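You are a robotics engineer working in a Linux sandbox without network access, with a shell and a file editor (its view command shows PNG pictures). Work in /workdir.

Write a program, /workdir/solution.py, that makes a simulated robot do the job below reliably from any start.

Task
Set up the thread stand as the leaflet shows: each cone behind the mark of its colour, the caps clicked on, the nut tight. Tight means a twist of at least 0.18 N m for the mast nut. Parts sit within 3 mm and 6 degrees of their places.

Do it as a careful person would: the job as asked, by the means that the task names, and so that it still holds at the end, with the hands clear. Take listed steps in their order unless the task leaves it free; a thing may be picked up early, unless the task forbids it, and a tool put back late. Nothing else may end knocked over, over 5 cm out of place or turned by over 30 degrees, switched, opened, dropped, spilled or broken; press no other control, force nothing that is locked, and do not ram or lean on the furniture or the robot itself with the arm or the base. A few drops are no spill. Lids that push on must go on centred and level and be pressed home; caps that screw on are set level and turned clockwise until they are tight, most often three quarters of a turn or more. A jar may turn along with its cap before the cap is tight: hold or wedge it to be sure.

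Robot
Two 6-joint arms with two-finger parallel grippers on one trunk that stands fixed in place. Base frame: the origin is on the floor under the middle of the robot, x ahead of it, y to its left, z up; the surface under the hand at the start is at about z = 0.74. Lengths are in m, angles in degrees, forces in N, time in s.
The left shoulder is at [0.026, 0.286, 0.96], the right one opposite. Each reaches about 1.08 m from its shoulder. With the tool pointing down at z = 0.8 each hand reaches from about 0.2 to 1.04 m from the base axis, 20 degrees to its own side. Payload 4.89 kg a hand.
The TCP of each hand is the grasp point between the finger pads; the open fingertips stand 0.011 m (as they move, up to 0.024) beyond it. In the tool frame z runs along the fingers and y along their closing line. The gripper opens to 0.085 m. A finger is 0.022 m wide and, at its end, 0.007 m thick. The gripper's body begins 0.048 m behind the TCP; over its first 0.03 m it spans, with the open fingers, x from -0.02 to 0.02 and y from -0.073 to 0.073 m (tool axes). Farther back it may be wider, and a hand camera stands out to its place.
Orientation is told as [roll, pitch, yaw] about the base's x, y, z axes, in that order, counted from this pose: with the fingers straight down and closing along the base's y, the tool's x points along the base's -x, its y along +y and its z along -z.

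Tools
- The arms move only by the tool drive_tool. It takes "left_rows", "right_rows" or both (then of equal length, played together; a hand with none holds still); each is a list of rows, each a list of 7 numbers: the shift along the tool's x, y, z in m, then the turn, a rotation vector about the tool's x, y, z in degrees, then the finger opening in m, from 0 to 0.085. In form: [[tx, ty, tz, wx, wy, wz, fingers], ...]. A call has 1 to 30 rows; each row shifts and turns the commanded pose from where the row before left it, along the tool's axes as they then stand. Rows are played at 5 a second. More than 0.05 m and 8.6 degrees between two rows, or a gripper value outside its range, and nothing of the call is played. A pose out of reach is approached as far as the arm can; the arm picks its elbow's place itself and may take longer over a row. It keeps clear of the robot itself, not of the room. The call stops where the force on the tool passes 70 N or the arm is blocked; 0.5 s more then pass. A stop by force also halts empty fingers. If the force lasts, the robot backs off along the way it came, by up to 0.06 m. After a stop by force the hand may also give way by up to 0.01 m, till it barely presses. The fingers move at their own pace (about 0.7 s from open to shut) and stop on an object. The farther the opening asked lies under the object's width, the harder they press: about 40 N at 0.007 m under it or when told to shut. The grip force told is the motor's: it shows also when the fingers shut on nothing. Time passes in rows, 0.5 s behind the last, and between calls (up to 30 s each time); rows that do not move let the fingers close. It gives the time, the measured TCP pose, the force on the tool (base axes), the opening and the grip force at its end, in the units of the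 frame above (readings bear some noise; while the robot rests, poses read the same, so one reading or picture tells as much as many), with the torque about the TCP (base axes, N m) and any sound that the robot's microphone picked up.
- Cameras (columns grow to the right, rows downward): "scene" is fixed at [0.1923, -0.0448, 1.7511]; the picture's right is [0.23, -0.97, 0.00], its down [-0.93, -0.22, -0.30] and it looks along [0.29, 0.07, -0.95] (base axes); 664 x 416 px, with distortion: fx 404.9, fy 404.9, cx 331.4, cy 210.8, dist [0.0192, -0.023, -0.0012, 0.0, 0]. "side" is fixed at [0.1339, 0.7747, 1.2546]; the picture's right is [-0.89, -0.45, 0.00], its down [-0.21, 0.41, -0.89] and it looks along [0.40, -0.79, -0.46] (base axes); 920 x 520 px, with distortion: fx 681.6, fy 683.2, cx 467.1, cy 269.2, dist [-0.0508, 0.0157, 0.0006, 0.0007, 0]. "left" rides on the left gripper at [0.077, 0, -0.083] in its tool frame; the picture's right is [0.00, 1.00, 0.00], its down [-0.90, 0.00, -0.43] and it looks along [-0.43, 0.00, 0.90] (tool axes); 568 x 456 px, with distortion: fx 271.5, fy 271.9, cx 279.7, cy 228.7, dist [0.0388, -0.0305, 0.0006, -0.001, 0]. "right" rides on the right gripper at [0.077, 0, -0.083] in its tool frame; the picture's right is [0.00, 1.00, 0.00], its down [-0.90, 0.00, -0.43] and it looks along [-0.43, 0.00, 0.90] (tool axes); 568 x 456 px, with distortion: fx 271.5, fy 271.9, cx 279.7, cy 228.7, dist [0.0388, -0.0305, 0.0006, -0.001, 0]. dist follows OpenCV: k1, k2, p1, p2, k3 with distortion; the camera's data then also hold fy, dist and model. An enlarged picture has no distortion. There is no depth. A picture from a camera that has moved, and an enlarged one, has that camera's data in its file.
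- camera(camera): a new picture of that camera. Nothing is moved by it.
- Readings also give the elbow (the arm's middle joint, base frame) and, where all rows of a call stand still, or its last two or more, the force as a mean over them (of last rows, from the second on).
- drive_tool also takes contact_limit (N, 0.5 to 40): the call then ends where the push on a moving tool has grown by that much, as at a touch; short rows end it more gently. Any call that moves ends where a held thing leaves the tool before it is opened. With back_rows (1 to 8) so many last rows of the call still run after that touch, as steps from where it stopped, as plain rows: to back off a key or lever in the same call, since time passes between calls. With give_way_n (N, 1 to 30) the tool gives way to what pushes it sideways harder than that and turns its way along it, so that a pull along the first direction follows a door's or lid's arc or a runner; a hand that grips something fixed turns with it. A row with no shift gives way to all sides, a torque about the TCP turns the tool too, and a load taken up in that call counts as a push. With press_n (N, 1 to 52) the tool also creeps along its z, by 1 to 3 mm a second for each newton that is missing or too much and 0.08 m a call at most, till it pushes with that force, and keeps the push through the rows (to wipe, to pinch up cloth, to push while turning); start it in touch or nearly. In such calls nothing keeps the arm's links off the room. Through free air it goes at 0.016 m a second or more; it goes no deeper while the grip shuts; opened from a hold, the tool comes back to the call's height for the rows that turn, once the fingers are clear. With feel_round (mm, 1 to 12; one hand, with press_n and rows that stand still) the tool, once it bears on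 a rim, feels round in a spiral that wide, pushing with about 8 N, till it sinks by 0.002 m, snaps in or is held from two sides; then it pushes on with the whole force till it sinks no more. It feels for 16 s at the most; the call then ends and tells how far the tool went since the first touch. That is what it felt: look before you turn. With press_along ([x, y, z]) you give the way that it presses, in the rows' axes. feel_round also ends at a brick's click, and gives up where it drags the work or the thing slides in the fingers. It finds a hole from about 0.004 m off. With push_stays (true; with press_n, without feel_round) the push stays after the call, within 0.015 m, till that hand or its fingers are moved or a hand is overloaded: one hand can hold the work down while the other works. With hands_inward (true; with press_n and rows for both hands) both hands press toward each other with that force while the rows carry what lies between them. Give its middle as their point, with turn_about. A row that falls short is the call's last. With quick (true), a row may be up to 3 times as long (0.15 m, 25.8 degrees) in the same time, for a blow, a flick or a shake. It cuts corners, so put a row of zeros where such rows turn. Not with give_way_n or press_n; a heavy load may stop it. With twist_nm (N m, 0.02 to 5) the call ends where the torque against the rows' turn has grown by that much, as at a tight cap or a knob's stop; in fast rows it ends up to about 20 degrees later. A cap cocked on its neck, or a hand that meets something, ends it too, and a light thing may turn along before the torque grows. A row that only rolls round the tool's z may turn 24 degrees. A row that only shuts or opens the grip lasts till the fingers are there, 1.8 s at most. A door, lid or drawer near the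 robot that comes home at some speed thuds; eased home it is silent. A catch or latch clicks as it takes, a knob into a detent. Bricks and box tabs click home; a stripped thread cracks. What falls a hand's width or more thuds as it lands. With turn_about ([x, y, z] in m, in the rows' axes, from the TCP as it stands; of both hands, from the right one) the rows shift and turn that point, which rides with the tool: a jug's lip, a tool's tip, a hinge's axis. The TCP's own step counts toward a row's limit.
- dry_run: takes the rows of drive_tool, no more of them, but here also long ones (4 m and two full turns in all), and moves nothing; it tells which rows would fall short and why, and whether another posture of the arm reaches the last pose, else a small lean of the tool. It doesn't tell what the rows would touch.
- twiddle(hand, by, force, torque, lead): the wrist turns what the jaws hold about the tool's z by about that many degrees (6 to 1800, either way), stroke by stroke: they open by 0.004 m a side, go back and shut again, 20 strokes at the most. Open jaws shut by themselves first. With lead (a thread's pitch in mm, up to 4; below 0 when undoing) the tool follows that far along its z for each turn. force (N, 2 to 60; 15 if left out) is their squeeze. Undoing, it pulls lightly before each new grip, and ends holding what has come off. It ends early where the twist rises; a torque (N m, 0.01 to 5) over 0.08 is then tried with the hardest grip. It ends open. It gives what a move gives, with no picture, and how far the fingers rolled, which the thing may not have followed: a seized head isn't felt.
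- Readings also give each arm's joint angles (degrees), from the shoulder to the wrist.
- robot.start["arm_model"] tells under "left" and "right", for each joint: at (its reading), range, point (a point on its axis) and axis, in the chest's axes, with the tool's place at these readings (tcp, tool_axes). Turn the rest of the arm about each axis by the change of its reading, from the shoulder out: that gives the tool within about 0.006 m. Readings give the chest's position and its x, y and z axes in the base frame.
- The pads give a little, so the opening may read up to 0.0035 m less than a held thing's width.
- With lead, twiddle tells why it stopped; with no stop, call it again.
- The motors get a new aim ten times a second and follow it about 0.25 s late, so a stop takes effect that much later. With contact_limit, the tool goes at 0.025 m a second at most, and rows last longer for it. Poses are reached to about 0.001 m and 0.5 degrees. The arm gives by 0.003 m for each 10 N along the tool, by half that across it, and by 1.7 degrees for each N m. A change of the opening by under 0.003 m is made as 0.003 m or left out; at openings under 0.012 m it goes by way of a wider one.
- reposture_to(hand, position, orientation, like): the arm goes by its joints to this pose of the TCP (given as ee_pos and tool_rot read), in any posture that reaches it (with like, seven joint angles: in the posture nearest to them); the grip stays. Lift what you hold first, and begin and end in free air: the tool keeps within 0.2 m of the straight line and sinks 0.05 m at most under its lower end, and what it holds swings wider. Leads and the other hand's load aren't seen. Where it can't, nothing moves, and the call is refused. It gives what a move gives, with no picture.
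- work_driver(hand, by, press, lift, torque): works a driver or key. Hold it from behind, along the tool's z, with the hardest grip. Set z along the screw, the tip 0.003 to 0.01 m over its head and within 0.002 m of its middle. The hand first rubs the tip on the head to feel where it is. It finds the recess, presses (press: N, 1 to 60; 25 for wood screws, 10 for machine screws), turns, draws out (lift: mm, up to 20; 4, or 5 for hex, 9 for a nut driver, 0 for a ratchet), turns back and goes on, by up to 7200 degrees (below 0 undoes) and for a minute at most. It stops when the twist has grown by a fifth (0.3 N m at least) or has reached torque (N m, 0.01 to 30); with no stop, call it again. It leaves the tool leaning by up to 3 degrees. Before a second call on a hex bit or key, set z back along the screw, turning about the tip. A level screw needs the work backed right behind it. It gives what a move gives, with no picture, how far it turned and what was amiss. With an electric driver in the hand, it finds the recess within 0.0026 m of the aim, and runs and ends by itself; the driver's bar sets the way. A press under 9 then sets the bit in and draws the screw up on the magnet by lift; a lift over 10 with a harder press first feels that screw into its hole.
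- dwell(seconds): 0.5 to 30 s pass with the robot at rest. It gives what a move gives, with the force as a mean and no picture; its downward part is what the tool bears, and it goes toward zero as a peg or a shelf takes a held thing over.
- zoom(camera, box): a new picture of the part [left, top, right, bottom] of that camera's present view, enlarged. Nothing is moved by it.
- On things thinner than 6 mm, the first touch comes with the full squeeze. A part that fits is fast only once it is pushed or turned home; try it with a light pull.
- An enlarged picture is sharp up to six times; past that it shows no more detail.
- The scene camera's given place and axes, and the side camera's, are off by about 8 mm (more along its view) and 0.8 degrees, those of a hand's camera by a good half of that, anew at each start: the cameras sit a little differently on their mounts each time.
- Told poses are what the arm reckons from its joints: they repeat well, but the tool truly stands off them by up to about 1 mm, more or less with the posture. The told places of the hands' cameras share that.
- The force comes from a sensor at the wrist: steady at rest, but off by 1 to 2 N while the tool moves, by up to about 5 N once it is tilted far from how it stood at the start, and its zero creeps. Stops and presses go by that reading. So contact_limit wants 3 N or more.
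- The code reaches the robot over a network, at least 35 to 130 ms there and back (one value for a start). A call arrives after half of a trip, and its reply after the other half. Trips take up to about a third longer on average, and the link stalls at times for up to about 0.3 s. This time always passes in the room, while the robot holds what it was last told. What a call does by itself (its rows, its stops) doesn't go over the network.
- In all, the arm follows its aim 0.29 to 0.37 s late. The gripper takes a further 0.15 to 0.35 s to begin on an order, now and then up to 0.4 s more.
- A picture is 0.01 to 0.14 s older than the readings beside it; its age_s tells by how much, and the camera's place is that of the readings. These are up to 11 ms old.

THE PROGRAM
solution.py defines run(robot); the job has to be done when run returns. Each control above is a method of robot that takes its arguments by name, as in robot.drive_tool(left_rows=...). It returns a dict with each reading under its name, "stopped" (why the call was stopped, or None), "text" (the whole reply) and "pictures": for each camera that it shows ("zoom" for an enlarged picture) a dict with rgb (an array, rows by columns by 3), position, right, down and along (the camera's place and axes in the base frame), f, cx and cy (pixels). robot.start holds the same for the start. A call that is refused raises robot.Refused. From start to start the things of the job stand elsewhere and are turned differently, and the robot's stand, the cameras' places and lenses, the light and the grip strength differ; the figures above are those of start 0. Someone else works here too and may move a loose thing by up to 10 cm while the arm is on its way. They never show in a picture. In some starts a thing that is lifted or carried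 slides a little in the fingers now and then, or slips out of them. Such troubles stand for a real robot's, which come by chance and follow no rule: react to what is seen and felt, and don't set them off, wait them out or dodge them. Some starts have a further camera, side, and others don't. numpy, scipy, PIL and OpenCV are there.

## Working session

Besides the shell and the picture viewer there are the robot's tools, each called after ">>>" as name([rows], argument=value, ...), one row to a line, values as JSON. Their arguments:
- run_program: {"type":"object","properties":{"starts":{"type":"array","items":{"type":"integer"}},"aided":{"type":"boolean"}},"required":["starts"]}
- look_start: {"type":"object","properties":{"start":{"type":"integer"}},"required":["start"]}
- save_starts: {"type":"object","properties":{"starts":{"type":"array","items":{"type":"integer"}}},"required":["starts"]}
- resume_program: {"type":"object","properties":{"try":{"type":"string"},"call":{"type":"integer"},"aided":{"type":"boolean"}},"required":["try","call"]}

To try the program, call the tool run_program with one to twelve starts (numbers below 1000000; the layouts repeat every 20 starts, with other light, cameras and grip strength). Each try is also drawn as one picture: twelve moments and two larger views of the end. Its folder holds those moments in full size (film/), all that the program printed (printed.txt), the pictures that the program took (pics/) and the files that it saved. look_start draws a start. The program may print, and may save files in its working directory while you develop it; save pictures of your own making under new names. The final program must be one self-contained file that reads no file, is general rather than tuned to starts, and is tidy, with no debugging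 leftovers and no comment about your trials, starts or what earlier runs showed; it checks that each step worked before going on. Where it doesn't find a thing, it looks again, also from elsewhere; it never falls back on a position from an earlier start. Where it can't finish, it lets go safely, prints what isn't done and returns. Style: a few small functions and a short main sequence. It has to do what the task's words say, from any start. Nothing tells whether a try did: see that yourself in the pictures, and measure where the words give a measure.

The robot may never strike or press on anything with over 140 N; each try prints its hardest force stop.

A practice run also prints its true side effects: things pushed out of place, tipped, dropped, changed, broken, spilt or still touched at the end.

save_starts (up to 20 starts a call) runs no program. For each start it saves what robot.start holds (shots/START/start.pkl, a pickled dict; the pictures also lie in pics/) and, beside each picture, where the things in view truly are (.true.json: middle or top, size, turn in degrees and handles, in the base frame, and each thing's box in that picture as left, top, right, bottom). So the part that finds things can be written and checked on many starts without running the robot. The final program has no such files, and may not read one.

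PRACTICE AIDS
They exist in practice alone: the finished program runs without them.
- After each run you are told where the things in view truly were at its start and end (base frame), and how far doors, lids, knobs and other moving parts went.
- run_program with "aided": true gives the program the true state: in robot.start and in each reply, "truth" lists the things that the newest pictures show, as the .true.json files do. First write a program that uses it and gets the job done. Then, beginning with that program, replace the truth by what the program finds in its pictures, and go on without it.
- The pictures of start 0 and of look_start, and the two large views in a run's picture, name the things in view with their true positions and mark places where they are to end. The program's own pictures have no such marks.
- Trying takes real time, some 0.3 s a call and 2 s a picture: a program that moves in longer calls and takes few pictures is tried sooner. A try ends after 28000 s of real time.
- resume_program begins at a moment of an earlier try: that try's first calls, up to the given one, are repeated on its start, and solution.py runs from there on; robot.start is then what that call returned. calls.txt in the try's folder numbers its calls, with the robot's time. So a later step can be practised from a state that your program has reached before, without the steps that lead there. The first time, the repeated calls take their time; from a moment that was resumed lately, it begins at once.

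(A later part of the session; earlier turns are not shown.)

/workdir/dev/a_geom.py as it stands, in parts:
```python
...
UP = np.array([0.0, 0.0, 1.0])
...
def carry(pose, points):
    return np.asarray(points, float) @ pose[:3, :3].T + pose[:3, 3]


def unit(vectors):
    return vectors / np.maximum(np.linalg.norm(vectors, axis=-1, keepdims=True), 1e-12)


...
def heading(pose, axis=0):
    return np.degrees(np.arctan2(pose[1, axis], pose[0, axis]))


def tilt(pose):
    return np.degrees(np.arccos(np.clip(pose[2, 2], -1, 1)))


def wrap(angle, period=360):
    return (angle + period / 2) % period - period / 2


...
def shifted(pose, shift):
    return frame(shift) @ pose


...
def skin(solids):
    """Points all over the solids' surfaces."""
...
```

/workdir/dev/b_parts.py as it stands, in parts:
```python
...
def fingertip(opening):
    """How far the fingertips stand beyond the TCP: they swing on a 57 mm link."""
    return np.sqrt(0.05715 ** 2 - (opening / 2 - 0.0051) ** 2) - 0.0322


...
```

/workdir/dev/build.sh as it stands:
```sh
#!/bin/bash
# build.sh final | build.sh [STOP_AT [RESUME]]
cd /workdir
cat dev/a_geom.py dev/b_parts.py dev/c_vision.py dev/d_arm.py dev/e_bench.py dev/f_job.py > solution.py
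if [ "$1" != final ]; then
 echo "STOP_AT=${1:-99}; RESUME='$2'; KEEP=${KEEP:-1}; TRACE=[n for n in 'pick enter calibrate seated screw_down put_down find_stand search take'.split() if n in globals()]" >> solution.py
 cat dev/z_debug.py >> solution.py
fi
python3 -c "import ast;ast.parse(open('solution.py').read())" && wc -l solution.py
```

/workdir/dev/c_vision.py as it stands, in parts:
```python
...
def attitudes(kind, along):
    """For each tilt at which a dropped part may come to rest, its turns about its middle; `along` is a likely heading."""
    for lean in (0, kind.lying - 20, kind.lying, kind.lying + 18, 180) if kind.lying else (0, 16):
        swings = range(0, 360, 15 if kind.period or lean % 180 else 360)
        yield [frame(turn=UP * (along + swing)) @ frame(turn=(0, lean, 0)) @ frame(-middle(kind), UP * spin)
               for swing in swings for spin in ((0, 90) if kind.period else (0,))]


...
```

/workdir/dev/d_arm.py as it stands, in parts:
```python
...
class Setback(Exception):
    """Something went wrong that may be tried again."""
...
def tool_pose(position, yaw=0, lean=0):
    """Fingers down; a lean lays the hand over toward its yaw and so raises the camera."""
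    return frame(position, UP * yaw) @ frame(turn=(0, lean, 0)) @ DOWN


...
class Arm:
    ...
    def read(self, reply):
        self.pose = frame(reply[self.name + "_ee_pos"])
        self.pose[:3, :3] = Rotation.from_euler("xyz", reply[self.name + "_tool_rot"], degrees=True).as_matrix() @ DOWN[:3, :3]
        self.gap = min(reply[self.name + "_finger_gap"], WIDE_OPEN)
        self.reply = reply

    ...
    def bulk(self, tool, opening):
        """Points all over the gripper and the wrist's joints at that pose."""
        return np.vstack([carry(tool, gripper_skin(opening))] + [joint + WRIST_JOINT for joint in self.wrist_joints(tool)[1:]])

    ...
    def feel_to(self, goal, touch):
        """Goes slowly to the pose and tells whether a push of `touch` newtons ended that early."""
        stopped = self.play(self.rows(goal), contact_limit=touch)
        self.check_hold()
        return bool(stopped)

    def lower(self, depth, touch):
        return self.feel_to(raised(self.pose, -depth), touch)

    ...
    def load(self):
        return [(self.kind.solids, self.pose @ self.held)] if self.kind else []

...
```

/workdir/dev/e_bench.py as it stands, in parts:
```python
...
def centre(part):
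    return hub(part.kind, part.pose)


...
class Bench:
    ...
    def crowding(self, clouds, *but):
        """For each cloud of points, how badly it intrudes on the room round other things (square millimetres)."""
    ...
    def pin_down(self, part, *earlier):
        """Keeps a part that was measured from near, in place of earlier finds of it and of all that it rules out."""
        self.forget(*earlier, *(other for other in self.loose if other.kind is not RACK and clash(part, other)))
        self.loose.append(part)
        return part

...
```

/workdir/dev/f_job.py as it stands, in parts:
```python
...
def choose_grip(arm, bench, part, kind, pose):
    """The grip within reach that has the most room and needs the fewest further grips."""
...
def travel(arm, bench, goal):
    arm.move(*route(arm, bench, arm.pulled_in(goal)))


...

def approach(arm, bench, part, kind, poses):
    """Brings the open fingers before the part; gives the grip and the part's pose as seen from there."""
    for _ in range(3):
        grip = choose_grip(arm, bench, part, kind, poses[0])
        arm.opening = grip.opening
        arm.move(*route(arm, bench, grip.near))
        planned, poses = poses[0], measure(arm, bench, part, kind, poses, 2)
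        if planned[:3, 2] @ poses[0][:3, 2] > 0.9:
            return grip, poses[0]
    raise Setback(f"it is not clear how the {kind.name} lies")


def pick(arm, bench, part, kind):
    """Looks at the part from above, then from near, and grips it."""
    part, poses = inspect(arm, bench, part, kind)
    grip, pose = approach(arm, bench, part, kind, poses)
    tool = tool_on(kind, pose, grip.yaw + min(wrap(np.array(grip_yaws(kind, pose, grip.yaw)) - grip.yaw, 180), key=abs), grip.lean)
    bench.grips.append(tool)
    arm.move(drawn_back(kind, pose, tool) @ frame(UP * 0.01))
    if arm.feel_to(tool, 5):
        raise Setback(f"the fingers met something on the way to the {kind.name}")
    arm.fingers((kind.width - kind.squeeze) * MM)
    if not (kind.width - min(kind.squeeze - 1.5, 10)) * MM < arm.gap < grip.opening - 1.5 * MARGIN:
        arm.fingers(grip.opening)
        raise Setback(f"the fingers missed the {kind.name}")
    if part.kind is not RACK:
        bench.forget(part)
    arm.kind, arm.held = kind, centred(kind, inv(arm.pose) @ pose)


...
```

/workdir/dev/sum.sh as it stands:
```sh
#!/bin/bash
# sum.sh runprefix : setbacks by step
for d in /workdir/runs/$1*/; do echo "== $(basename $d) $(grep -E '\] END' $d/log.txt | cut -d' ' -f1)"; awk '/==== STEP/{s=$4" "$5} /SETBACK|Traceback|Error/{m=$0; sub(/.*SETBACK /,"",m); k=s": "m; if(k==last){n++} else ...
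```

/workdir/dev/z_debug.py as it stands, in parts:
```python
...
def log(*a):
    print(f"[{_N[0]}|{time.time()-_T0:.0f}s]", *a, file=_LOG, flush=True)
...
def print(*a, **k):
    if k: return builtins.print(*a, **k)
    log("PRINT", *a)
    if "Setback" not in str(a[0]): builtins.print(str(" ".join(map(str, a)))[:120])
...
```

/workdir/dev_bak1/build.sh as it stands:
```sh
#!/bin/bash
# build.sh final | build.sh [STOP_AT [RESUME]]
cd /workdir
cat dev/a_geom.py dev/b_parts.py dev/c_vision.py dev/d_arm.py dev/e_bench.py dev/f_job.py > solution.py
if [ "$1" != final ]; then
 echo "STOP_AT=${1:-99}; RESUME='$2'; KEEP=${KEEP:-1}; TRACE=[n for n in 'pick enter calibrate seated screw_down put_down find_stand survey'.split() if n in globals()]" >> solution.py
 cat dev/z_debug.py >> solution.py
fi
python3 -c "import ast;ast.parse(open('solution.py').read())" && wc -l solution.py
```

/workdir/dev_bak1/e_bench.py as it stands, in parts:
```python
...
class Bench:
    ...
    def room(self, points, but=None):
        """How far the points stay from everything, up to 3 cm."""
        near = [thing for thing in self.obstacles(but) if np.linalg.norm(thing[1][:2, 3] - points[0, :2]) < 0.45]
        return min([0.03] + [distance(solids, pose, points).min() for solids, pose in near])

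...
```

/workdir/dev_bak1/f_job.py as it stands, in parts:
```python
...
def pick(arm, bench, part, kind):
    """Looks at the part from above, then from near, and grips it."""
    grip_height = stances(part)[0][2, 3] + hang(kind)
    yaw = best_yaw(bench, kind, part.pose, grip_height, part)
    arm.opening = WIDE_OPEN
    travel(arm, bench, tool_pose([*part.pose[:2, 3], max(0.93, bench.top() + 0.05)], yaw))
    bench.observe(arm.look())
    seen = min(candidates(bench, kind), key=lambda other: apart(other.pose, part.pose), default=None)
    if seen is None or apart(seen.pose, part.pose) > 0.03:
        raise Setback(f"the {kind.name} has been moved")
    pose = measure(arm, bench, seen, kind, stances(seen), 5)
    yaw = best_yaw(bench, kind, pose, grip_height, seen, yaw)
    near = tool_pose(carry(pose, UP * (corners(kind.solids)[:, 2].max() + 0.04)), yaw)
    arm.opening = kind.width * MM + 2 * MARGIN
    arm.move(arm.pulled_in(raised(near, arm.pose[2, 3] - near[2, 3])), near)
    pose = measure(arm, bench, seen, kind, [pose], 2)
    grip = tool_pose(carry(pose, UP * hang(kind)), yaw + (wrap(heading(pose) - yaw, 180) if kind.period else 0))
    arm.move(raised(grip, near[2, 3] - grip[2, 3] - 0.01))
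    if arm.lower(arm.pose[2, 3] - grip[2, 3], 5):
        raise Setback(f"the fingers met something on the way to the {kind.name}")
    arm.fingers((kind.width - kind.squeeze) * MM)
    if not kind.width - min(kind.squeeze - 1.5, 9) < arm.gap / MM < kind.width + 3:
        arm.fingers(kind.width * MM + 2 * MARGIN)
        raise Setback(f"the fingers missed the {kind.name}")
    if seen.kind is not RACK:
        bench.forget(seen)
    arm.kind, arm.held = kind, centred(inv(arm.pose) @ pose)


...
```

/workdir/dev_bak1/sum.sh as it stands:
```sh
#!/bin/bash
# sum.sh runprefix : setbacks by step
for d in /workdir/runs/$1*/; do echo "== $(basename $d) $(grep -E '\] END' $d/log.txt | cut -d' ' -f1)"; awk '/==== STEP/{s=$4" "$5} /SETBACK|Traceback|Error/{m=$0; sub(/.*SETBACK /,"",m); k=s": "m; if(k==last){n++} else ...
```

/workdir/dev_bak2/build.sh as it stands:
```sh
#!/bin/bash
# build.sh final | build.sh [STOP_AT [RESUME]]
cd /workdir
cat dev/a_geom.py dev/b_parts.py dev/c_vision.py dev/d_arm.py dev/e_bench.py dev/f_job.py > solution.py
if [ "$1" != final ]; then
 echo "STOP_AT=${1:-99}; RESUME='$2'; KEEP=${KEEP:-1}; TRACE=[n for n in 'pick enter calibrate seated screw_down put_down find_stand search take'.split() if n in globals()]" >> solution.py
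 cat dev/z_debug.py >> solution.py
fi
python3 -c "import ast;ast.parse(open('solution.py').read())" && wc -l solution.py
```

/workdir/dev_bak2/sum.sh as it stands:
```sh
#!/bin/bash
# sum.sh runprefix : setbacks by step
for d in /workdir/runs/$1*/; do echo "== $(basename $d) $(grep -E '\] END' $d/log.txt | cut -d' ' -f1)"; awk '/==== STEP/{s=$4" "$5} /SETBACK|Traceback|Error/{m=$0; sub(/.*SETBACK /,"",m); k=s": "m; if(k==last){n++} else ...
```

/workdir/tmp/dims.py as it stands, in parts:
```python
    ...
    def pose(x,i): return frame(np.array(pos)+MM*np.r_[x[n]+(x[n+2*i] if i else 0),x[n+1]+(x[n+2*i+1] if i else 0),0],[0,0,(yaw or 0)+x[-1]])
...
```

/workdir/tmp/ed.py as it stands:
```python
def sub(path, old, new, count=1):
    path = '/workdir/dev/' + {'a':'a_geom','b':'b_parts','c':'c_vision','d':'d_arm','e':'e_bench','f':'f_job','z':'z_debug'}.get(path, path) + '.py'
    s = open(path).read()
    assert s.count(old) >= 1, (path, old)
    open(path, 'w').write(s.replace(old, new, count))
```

```bash
cd /workdir && cat > dev/nut.sh <<'E'
#!/bin/bash
# nut.sh runprefix : strokes and last twists
for d in /workdir/runs/$1*/; do echo -n "$(basename $d): strokes $(grep -c twist_nm $d/log.txt) "; awk '/> screw_down/{f=1} /> seated/{f=0} f' $d/log.txt | grep -E "drive [lr] 1 +t" | grep -E "gap 0.02[5-7]" | tail -7 | sed -E 's/.*Tq \[[^,]*,[^,]*, *([-0-9.]+)\].*/\1/' | tr '\n' ' '; echo -n " | "; grep "fit nut" $d/log.txt | tail -1 | sed -E 's/.*share/share/'; done
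E
chmod +x dev/nut.sh; dev/nut.sh 027; dev/nut.sh 026_start4; dev/nut.sh 026_start53; grep -B14 -A3 "SETBACK the guide bar left" runs/027_start49/log.txt | grep -v "off goal" | sed 's/  */ /g; s/, /,/g' | cut -c1-220 | tail -36
```

```text
027_start42: strokes 10 -0.02 -0.02 -0.04 -0.02 0.2 0.29 0.38  | share 0.77 (478.3,68.6,940.2|[  0.2   0.3 -90. ]) d (-0.2,-0.3,0.8|[-0.1  0.4 -0. ])
027_start44: strokes 10 0.16 0.18 0.21 0.22 0.25 0.28 0.29  | share 0.83 (569.9,60.0,939.6|[  0.3  -0.3 -92. ]) d (-0.1,0.4,0.2|[0.4 0.1 0. ])
027_start47: strokes 10 0.23 0.11 0.24 0.24 0.26 0.29 0.31  | share 0.82 (590.5,-58.1,940.1|[  0.6   0.1 -89.6]) d (0.5,-0.6,0.9|[ 0.3  0.5 -0. ])
027_start48: strokes 10 -0.02 -0.03 -0.02 -0.01 0.23 0.32 0.39  | share 0.74 (602.3,-47.2,939.1|[  0.7   0.1 102.9]) d (1.1,0.4,-0.5|[ 0.5 -0.4 -0. ])
027_start49: strokes 10 0.0 0.0 0.23 0.1 0.23 0.3 0.35  | share 0.86 (629.9,-144.1,939.8|[ -0.3   0.6 -82.4]) d (0.3,-0.3,0.6|[-0.5  0.2  0. ])
027_start52: strokes 10 0.01 0.16 0.2 0.14 0.23 0.3 0.3  | share 0.84 (691.0,-30.5,941.4|[ 0.2 -0.  76.5]) d (0.4,0.6,1.2|[ 0.2 -0.1  0. ])
027_start58: strokes 10 0.01 0.0 0.25 0.23 0.14 0.34 0.41  | share 0.9 (638.5,62.6,940.7|[ -0.6   0.2 -90.8]) d (0.5,-0.0,1.4|[-0.5 -0.3 -0. ])
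027_start59: strokes 10 0.01 0.0 0.01 0.02 0.18 0.29 0.36  | share 0.77 (483.8,-40.1,940.6|[  0.1   0.5 -95. ]) d (1.1,0.0,1.3|[-0.3  0.4 -0. ])
026_start42: strokes 0  | share 0.85 (551.4,-56.8,742.2|[-0. -0. -0.]) d (1.1,1.2,1.7|[-0. -0. -0.])
026_start46: strokes 10 -0.04 -0.02 -0.03 -0.03 0.21 0.29 0.4  | share 0.84 (471.7,-72.7,940.1|[  0.5   0.4 -86.6]) d (-0.1,-0.3,1.0|[ 0.1  0.6 -0. ])
026_start53: strokes 10 -0.01 0.0 0.0 0.14 0.21 0.27 0.38  | share 0.83 (679.0,12.1,940.6|[  0.4   0.3 -88.3]) d (0.0,-0.4,1.5|[0.1 0.5 0. ])
[528|1030s] > pick right guide bar guide bar
[529|1032s] drive r 13 t 869.7 [0.3441,-0.2124,0.9981] [0.1,0.0,-87.0] F [-0.5,-0.2,0.4] gap 0.085 0.2 Tq [0.05,-0.07,-0.02] 
[531|1034s] fit guide bar share 1.0 (344.2,-210.9,740.4|[ 0. -0. 93.1]) d (-1.8,0.6,0.4|[-0. -0. 0.4])
[531|1034s] measured guide bar 1 hub [ 344.2 -210.9 745.4] tilt 0.0 head -89.0 
[532|1034s] grip [-86.93 0. 0.03] crowd 0 0.2s
[533|1036s] drive r 9 t 873.1 [0.3437,-0.2107,0.7908] [0.2,0.0,-87.0] F [-0.2,-0.3,0.8] gap 0.032 0.0 Tq [0.06,-0.03,-0.02] 
[534|1036s] fit guide bar share 1.0 (344.3,-211.4,739.9|[ 0. -0. 93.1]) d (-0.5,-0.0,-0.5|[0. 0. 0.])
[534|1036s] measured guide bar 1 hub [ 344.3 -211.4 744.9] tilt 0.0 head -78.4 
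[535|1037s] drive r 3 t 874.6 [0.3446,-0.2117,0.7794] [0.1,0.0,-87.0] F [-0.2,-0.4,0.6] gap 0.032 0.1 Tq [0.07,-0.03,0.01] 
[536|1038s] drive r 1 {'contact_limit': 5} t 876.0 [0.3451,-0.2117,0.7666] [-0.3,0.2,-86.5] F [-0.4,-0.2,1.1] gap 0.032 0.0 Tq [0.03,-0.06,0.0] 
[537|1039s] drive r 1 t 877.3 [0.3451,-0.2117,0.7665] [-0.3,0.2,-86.5] F [-0.6,-0.7,1.4] gap 0.0199 27.0 Tq [0.23,-0.06,0.01] 
[537|1039s] > enter right guide bar
[538|1040s] drive r 16 t 878.9 [0.3451,-0.2106,0.9138] [-0.1,0.2,-86.5] F [-0.8,-0.4,0.4] gap 0.0 21.4 Tq [0.05,-0.12,-0.03] STOP stopped in row 4 (right hand): the held thing left the tool; the commanded pose is now the
[538|1040s] SETBACK the guide bar left the fingers
[538|1040s] PRINT Setback: the guide bar left the fingers
[539|1041s] drive l 3 t 880.3 [0.4201,0.4803,1.1001] [-0.2,0.1,0.0] F [0.5,-0.5,0.0] gap 0.085 0.2 Tq [0.06,0.06,-0.02] 
[540|1042s] drive r 5 t 882.0 [0.345,-0.2106,1.0045] [-0.3,0.2,-86.5] F [-0.7,-0.6,0.1] gap 0.0 21.3 Tq [0.11,-0.11,0.01] 
--
[570|1082s] hyp 0.66 tilt 16 head -178
[570|1082s] hyp 0.62 tilt 16 head 2
[570|1082s] hyp 0.62 tilt 16 head 2
[570|1082s] measured guide bar 5 hub [ 362.6 -206.6 744.6] tilt 0.0 head -86.8 
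[571|1082s] grip [-86.07 0. 0.03] crowd 0 0.3s
[572|1084s] drive l 9 t 937.2 [0.3622,-0.2072,0.7897] [-0.2,-0.2,-86.0] F [-0.5,-0.3,0.3] gap 0.0316 0.1 Tq [0.03,-0.07,-0.01] 
[573|1085s] fit guide bar share 0.75 (362.4,-206.6,739.8|[ 0. 0. -87.3]) d (-0.0,-0.2,0.2|[ 0. 0. -1.2])
[573|1085s] fit guide bar share 0.78 (362.4,-206.7,739.9|[ 0. -0. 92.7]) d (-0.0,-0.3,0.1|[ 0. -0. -1.8])
[573|1085s] measured guide bar 2 hub [ 362.4 -206.7 744.9] tilt 0.0 head -90.6 
[574|1086s] drive l 3 t 938.8 [0.3623,-0.2061,0.7796] [0.0,0.2,-87.0] F [0.4,0.2,0.3] gap 0.0316 0.0 Tq [-0.03,0.05,0.0] 
[575|1086s] drive l 1 {'contact_limit': 5} t 940.1 [0.3628,-0.207,0.7658] [0.0,0.3,-87.5] F [-0.1,-0.9,0.2] gap 0.0316 0.1 Tq [0.13,-0.02,0.0] 
[576|1088s] drive l 1 t 941.5 [0.3629,-0.2068,0.7658] [-0.1,-0.3,-87.5] F [0.3,-0.8,0.1] gap 0.0101 27.0 Tq [0.14,0.04,-0.02] 
[576|1088s] > enter left guide bar
[577|1092s] drive l 16 t 944.7 [0.5596,-0.1903,1.0003] [0.2,0.1,-82.4] F [-0.7,0.1,0.0] gap 0.0 21.7 Tq [-0.01,-0.09,-0.01] STOP heard: thud / stopped in row 14 (left hand): the held thing left the tool; the commanded po
[577|1092s] SETBACK the guide bar left the fingers
[577|1092s] PRINT Setback: the guide bar left the fingers
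[578|1092s] drive l 3 t 946.1 [0.5599,-0.1899,1.0046] [0.4,0.1,-82.4] F [-0.3,0.1,-0.1] gap 0.0 21.9 Tq [-0.01,-0.05,0.0] 
[579|1093s] drive r 3 t 947.5 [0.4202,-0.4795,1.1] [0.1,0.3,0.1] F [-0.4,-0.1,0.4] gap 0.085 0.1 Tq [0.05,-0.06,0.01] 
```

```bash
cd /workdir && grep -l "crack" runs/02[67]*/log.txt; cat > tmp/p.py <<'E'
exec(open('/workdir/tmp/ed.py').read())
sub('c', "if kind.lying else (0, 16):", "if kind.lying else (0, 16, 90):")
sub('f', "min(kind.squeeze - 1.5, 10)", "min(kind.squeeze - 1.5, 9)")
sub('f', '''def approach(arm, bench, part, kind, poses):''', '''def topple(arm, bench, part):
    """Tips a flat part over that stands on its edge, toward the side with more room."""
    body = carry(part.pose, skin(part.kind.solids))
    tool = tool_pose([*centre(part)[:2, 3], body[:, 2].max() + fingertip(0) - 0.007], wrap(heading(part.pose, 2) + 90, 180))
    ways = [side * unit(part.pose[:3, 2] * (1, 1, 0)) for side in (-1, 1)]
    rooms = [np.vstack([arm.bulk(shifted(tool, -0.025 * way), 0), body + 0.02 * way]) for way in ways]
    way, arm.opening = ways[np.argmin(bench.crowding(rooms, part))], 0
    travel(arm, bench, shifted(tool, 0.03 * UP - 0.025 * way))
    if not arm.lower(0.03, 5):
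        arm.feel_to(shifted(tool, 0.006 * way), 8)
    raise Setback(f"the {part.kind.name} stood on its edge")


def approach(arm, bench, part, kind, poses):''')
sub('f', '''    for _ in range(3):
        grip = choose_grip(''', '''    for _ in range(3):
        if not kind.lying and 60 < tilt(poses[0]) < 120:
            topple(arm, bench, bench.pin_down(part._replace(pose=poses[0]), part))
        grip = choose_grip(''')
E
python3 tmp/p.py; ls runs/027_start49/state18*; python3 -c "
import pickle;print(pickle.load(open('/workdir/runs/027_start49/state18_1.pkl','rb'))['n'])"; grep -nE " (878|880|882)\.[0-9]" runs/027_start49/calls.txt | cut -c1-120; head -3 runs/027_start49/calls.txt | cut -c1-200
```

```text
runs/027_start49/state18.pkl
runs/027_start49/state18_1.pkl
runs/027_start49/state18_2.pkl
540
538:538 878.9 s drive_tool
539:539 880.3 s drive_tool
540:540 882.0 s drive_tool
1 1.4 s drive_tool
2 4.8 s drive_tool
3 6.2 s drive_tool
```

```bash
cd /workdir && KEEP=0 dev/build.sh 19 /workdir/runs/027_start49/state18_1.pkl
```

```text
1765 solution.py
```

>>> resume_program(try="027_start49", call=540, aided=true)

```text
start 49: the program ran to its end; ended at 1617 s after 413 calls; force stops 0; side effects: ts bar on the floor; picture: runs/028_start49/film.png
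truly, at the start (base frame, m): thread stand base middle [0.623, -0.144, 0.801], turned -82.0 degrees; cone cushion middle [0.44, 0.007, 0.744], turned -163.0 degrees; cone holder middle [0.473, -0.094, 0.758], turned -113.0 degrees; thread cone middle [0.663, 0.073, 0.782], turned -88.0 degrees; cone cushion middle [0.494, -0.25, 0.744], turned 82.0 degrees; cone holder middle [0.625, 0.254, 0.758], turned -97.0 degrees; thread cone middle [0.568, 0.099, 0.782], turned -78.0 degrees; cone cushion middle [0.345, -0.415, 0.744], turned -69.0 degrees; cone holder middle [0.517, 0.022, 0.758], turned -168.0 degrees; thread cone middle [0.702, 0.176, 0.782], turned -80.0 degrees; cone cushion middle [0.622, -0.51, 0.744], turned -96.0 degrees; cone holder middle [0.38, 0.256, 0.758], turned -74.0 degrees; thread cone middle [0.45, 0.103, 0.782], turned -83.0 degrees; mast foot middle [0.578, -0.373, 0.795], turned -92.0 degrees; mast rod middle [0.577, -0.433, 0.802], turned -92.0 degrees; thread guide bar middle [0.345, -0.211, 0.745], turned -87.0 degrees
truly, at the end (base frame, m): thread stand base middle [0.623, -0.144, 0.801], turned -82.0 degrees; cone cushion middle [0.624, -0.092, 0.758], turned 77.0 degrees; cone holder middle [0.637, -0.195, 0.781], turned -13.0 degrees; thread cone middle [0.615, -0.022, 0.805], turned -171.0 degrees; cone cushion middle [0.638, -0.195, 0.758], turned 174.0 degrees; cone holder middle [0.624, -0.091, 0.781], turned 168.0 degrees; thread cone middle [0.624, -0.091, 0.805], turned -159.0 degrees; cone cushion middle [0.647, -0.264, 0.758], turned 22.0 degrees; cone holder middle [0.614, -0.022, 0.781], turned 116.0 degrees; thread cone middle [0.638, -0.196, 0.805], turned 21.0 degrees; cone cushion middle [0.614, -0.022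, 0.758], turned -157.0 degrees; cone holder middle [0.647, -0.264, 0.781], turned 73.0 degrees; thread cone middle [0.647, -0.263, 0.805], turned 20.0 degrees; mast foot middle [0.631, -0.143, 0.805], turned 98.0 degrees; mast rod middle [0.631, -0.143, 0.892], turned 97.0 degrees; thread guide bar middle [0.125, -0.239, 0.042], turned 142.0 degrees
```

```bash
cd /workdir && N=8 dev/sum.sh 028; awk '/> pick/{f=1} f' runs/028_start49/log.txt | head -50 | grep -v "off goal" | sed 's/  */ /g; s/, /,/g' | cut -c1-230; ls runs/028_start49/*.jpg | head
```

```text
== 028_start49 [953|1441s]
  [540|832s] 18 guide: no guide bar was found
  [574|880s] 18 guide: the guide bar stood on its edge x8
  [847|1287s] 18 guide: no guide bar was found x5
  [953|1441s] 18 guide: [953|1441s] Traceback (most recent call last):
[568|869s] > pick right guide bar guide bar
[569|871s] drive r 13 t 931.5 [0.3613,-0.21,0.9988] [-0.2,0.3,3.7] F [-0.1,-0.5,0.3] gap 0.085 0.0 Tq [0.08,-0.05,-0.01] 
[571|874s] hyp 0.96 tilt 90 head -176
[571|874s] fit guide bar share 0.96 (366.0,-208.1,750.1|[ 70.6 -66.8 -65.8]) d (-0.4,0.2,0.7|[ 0.1 -0.1 0.8])
[571|874s] hyp 1.00 tilt 90 head -176
[571|874s] fit guide bar share 1.0 (366.0,-208.5,750.1|[ 71. -66.6 -66. ]) d (0.3,0.0,0.0|[ 0. 0.1 -0.4])
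[571|874s] hyp 0.96 tilt 90 head -176
[571|874s] hyp 1.00 tilt 90 head -176
[571|874s] hyp 1.00 tilt 90 head 4
[571|874s] fit guide bar share 1.0 (356.1,-209.2,749.9|[66.9 72.1 72.2]) d (0.0,0.0,-0.6|[-0.4 0. -0.3])
[571|874s] hyp 1.00 tilt 90 head 4
[571|874s] hyp 0.64 tilt 15 head 173
[571|874s] hyp 0.65 tilt 14 head 172
[571|874s] hyp 0.76 tilt 15 head 3
[571|874s] hyp 0.75 tilt 15 head 3
[571|874s] hyp 0.56 tilt 0 head 86
[571|874s] hyp 0.70 tilt 0 head -151
[571|874s] measured guide bar 7 hub [ 361.1 -208.8 750. ] tilt 89.6 head 4.0 TRUE {'name': 'thread guide bar','centre': [0.362,-0.209,0.75],'size': [0.268,0.02,0.01],'yaw': -86.0,'tilt': 90,'foot_top_z': [0.74,0.76]}
[572|878s] drive r 20 t 938.9 [0.3858,-0.2073,0.8089] [0.0,0.1,-85.8] F [-0.6,0.0,0.7] gap 0.0 19.9 Tq [0.0,-0.08,-0.01] 
[573|879s] drive r 1 {'contact_limit': 5} t 940.9 [0.3864,-0.2069,0.7788] [0.0,0.1,-85.8] F [-0.4,-0.2,0.7] gap 0.0 20.4 Tq [0.03,-0.08,-0.01] 
[574|880s] drive r 1 {'contact_limit': 8} t 942.9 [0.355,-0.2094,0.778] [0.0,0.1,-85.8] F [0.0,-0.5,0.6] gap 0.0 19.1 Tq [0.06,0.01,0.0] 
[574|880s] SETBACK the guide bar stood on its edge
[574|880s] PRINT Setback: the guide bar stood on its edge
[575|881s] drive l 3 t 944.3 [0.4211,0.4793,1.0995] [-0.1,0.0,0.0] F [0.0,-0.6,0.5] gap 0.085 0.1 Tq [0.08,0.0,0.01] 
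[576|882s] drive r 8 t 946.7 [0.3545,-0.2088,1.0046] [0.0,0.1,-85.8] F [-0.6,-0.4,0.4] gap 0.0 19.9 Tq [0.05,-0.09,-0.02] 
[576|882s] ==== STEP 18 guide bar try 2 loose: cus55,58L rac58,-40 nut65,-38 gui36,-21L
[576|882s] > search guide bar
[577|883s] drive r 4 t 948.3 [0.3543,-0.2088,1.0493] [0.0,0.1,-85.8] F [-0.4,0.0,0.2] gap 0.0 19.5 Tq [-0.01,-0.09,-0.05] 
[578|885s] drive r 13 t 951.7 [0.42,-0.4798,1.101] [-0.3,-0.3,-0.1] F [-0.9,-0.1,0.7] gap 0.085 0.1 Tq [0.02,-0.13,-0.01] 
[579|886s] drive l 7 t 953.9 [0.454,0.2944,1.1001] [0.1,10.3,0.0] F [-0.3,-0.2,0.9] gap 0.085 0.0 Tq [0.01,-0.05,0.0] 
[581|887s] drive l 7 t 956.2 [0.6541,0.2845,1.0997] [-0.3,0.2,0.0] F [-0.3,-0.4,0.7] gap 0.085 0.1 Tq [0.04,-0.05,-0.01] 
[583|889s] drive l 7 t 958.5 [0.8343,0.3043,1.101] [0.1,-0.3,-0.1] F [-0.7,0.5,0.6] gap 0.085 0.1 Tq [-0.08,-0.1,0.0] 
[585|891s] drive l 11 t 961.6 [0.6538,-0.0358,1.1001] [0.0,0.1,-0.1] F [-0.4,0.4,-0.1] gap 0.085 0.1 Tq [-0.06,-0.05,-0.02] 
[587|893s] drive l 6 t 963.7 [0.4835,-0.0351,1.0992] [0.0,0.1,0.0] F [-0.6,-0.4,0.4] gap 0.085 0.2 Tq [0.06,-0.06,0.0] 
[589|900s] drive l 3 t 967.4 [0.4837,-0.0351,1.0991] [0.0,0.1,0.0] F [-0.2,-0.2,0.1] gap 0.085 0.0 Tq [0.03,-0.02,-0.01] 
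[590|902s] drive l 14 t 971.0 [0.4197,0.4796,1.1013] [0.1,-0.3,-0.1] F [0.0,-0.7,-0.1] gap 0.085 0.1 Tq [0.1,-0.01,0.0] 
[591|903s] drive r 5 t 972.8 [0.454,-0.3647,1.1001] [0.1,10.2,-0.1] F [-0.9,-0.2,0.3] gap 0.085 0.1 Tq [0.04,-0.14,-0.01] 
[593|905s] drive r 7 t 975.1 [0.6543,-0.3554,1.0994] [0.1,0.0,-0.1] F [-0.5,-0.3,0.3] gap 0.085 0.1 Tq [0.03,-0.08,-0.01] 
[595|907s] drive r 7 t 977.4 [0.8337,-0.3752,1.0999] [0.1,0.0,-0.1] F [-0.9,-0.1,0.1] gap 0.085 0.0 Tq [-0.01,-0.13,-0.02] 
[597|909s] drive r 11 t 980.5 [0.653,-0.0363,1.0991] [-0.2,-0.1,0.4] F [-0.2,-0.1,0.5] gap 0.085 0.1 Tq [0.02,-0.03,-0.01] 
[599|910s] drive r 6 t 982.6 [0.4839,-0.0343,1.1007] [0.0,0.2,-0.2] F [-0.7,-0.2,0.7] gap 0.085 0.1 Tq [0.03,-0.1,-0.01] 
runs/028_start49/f571bar.jpg
runs/028_start49/f605bar.jpg
runs/028_start49/f639bar.jpg
runs/028_start49/f674bar.jpg
runs/028_start49/f709bar.jpg
runs/028_start49/f745bar.jpg
runs/028_start49/f781bar.jpg
runs/028_start49/f816bar.jpg
```

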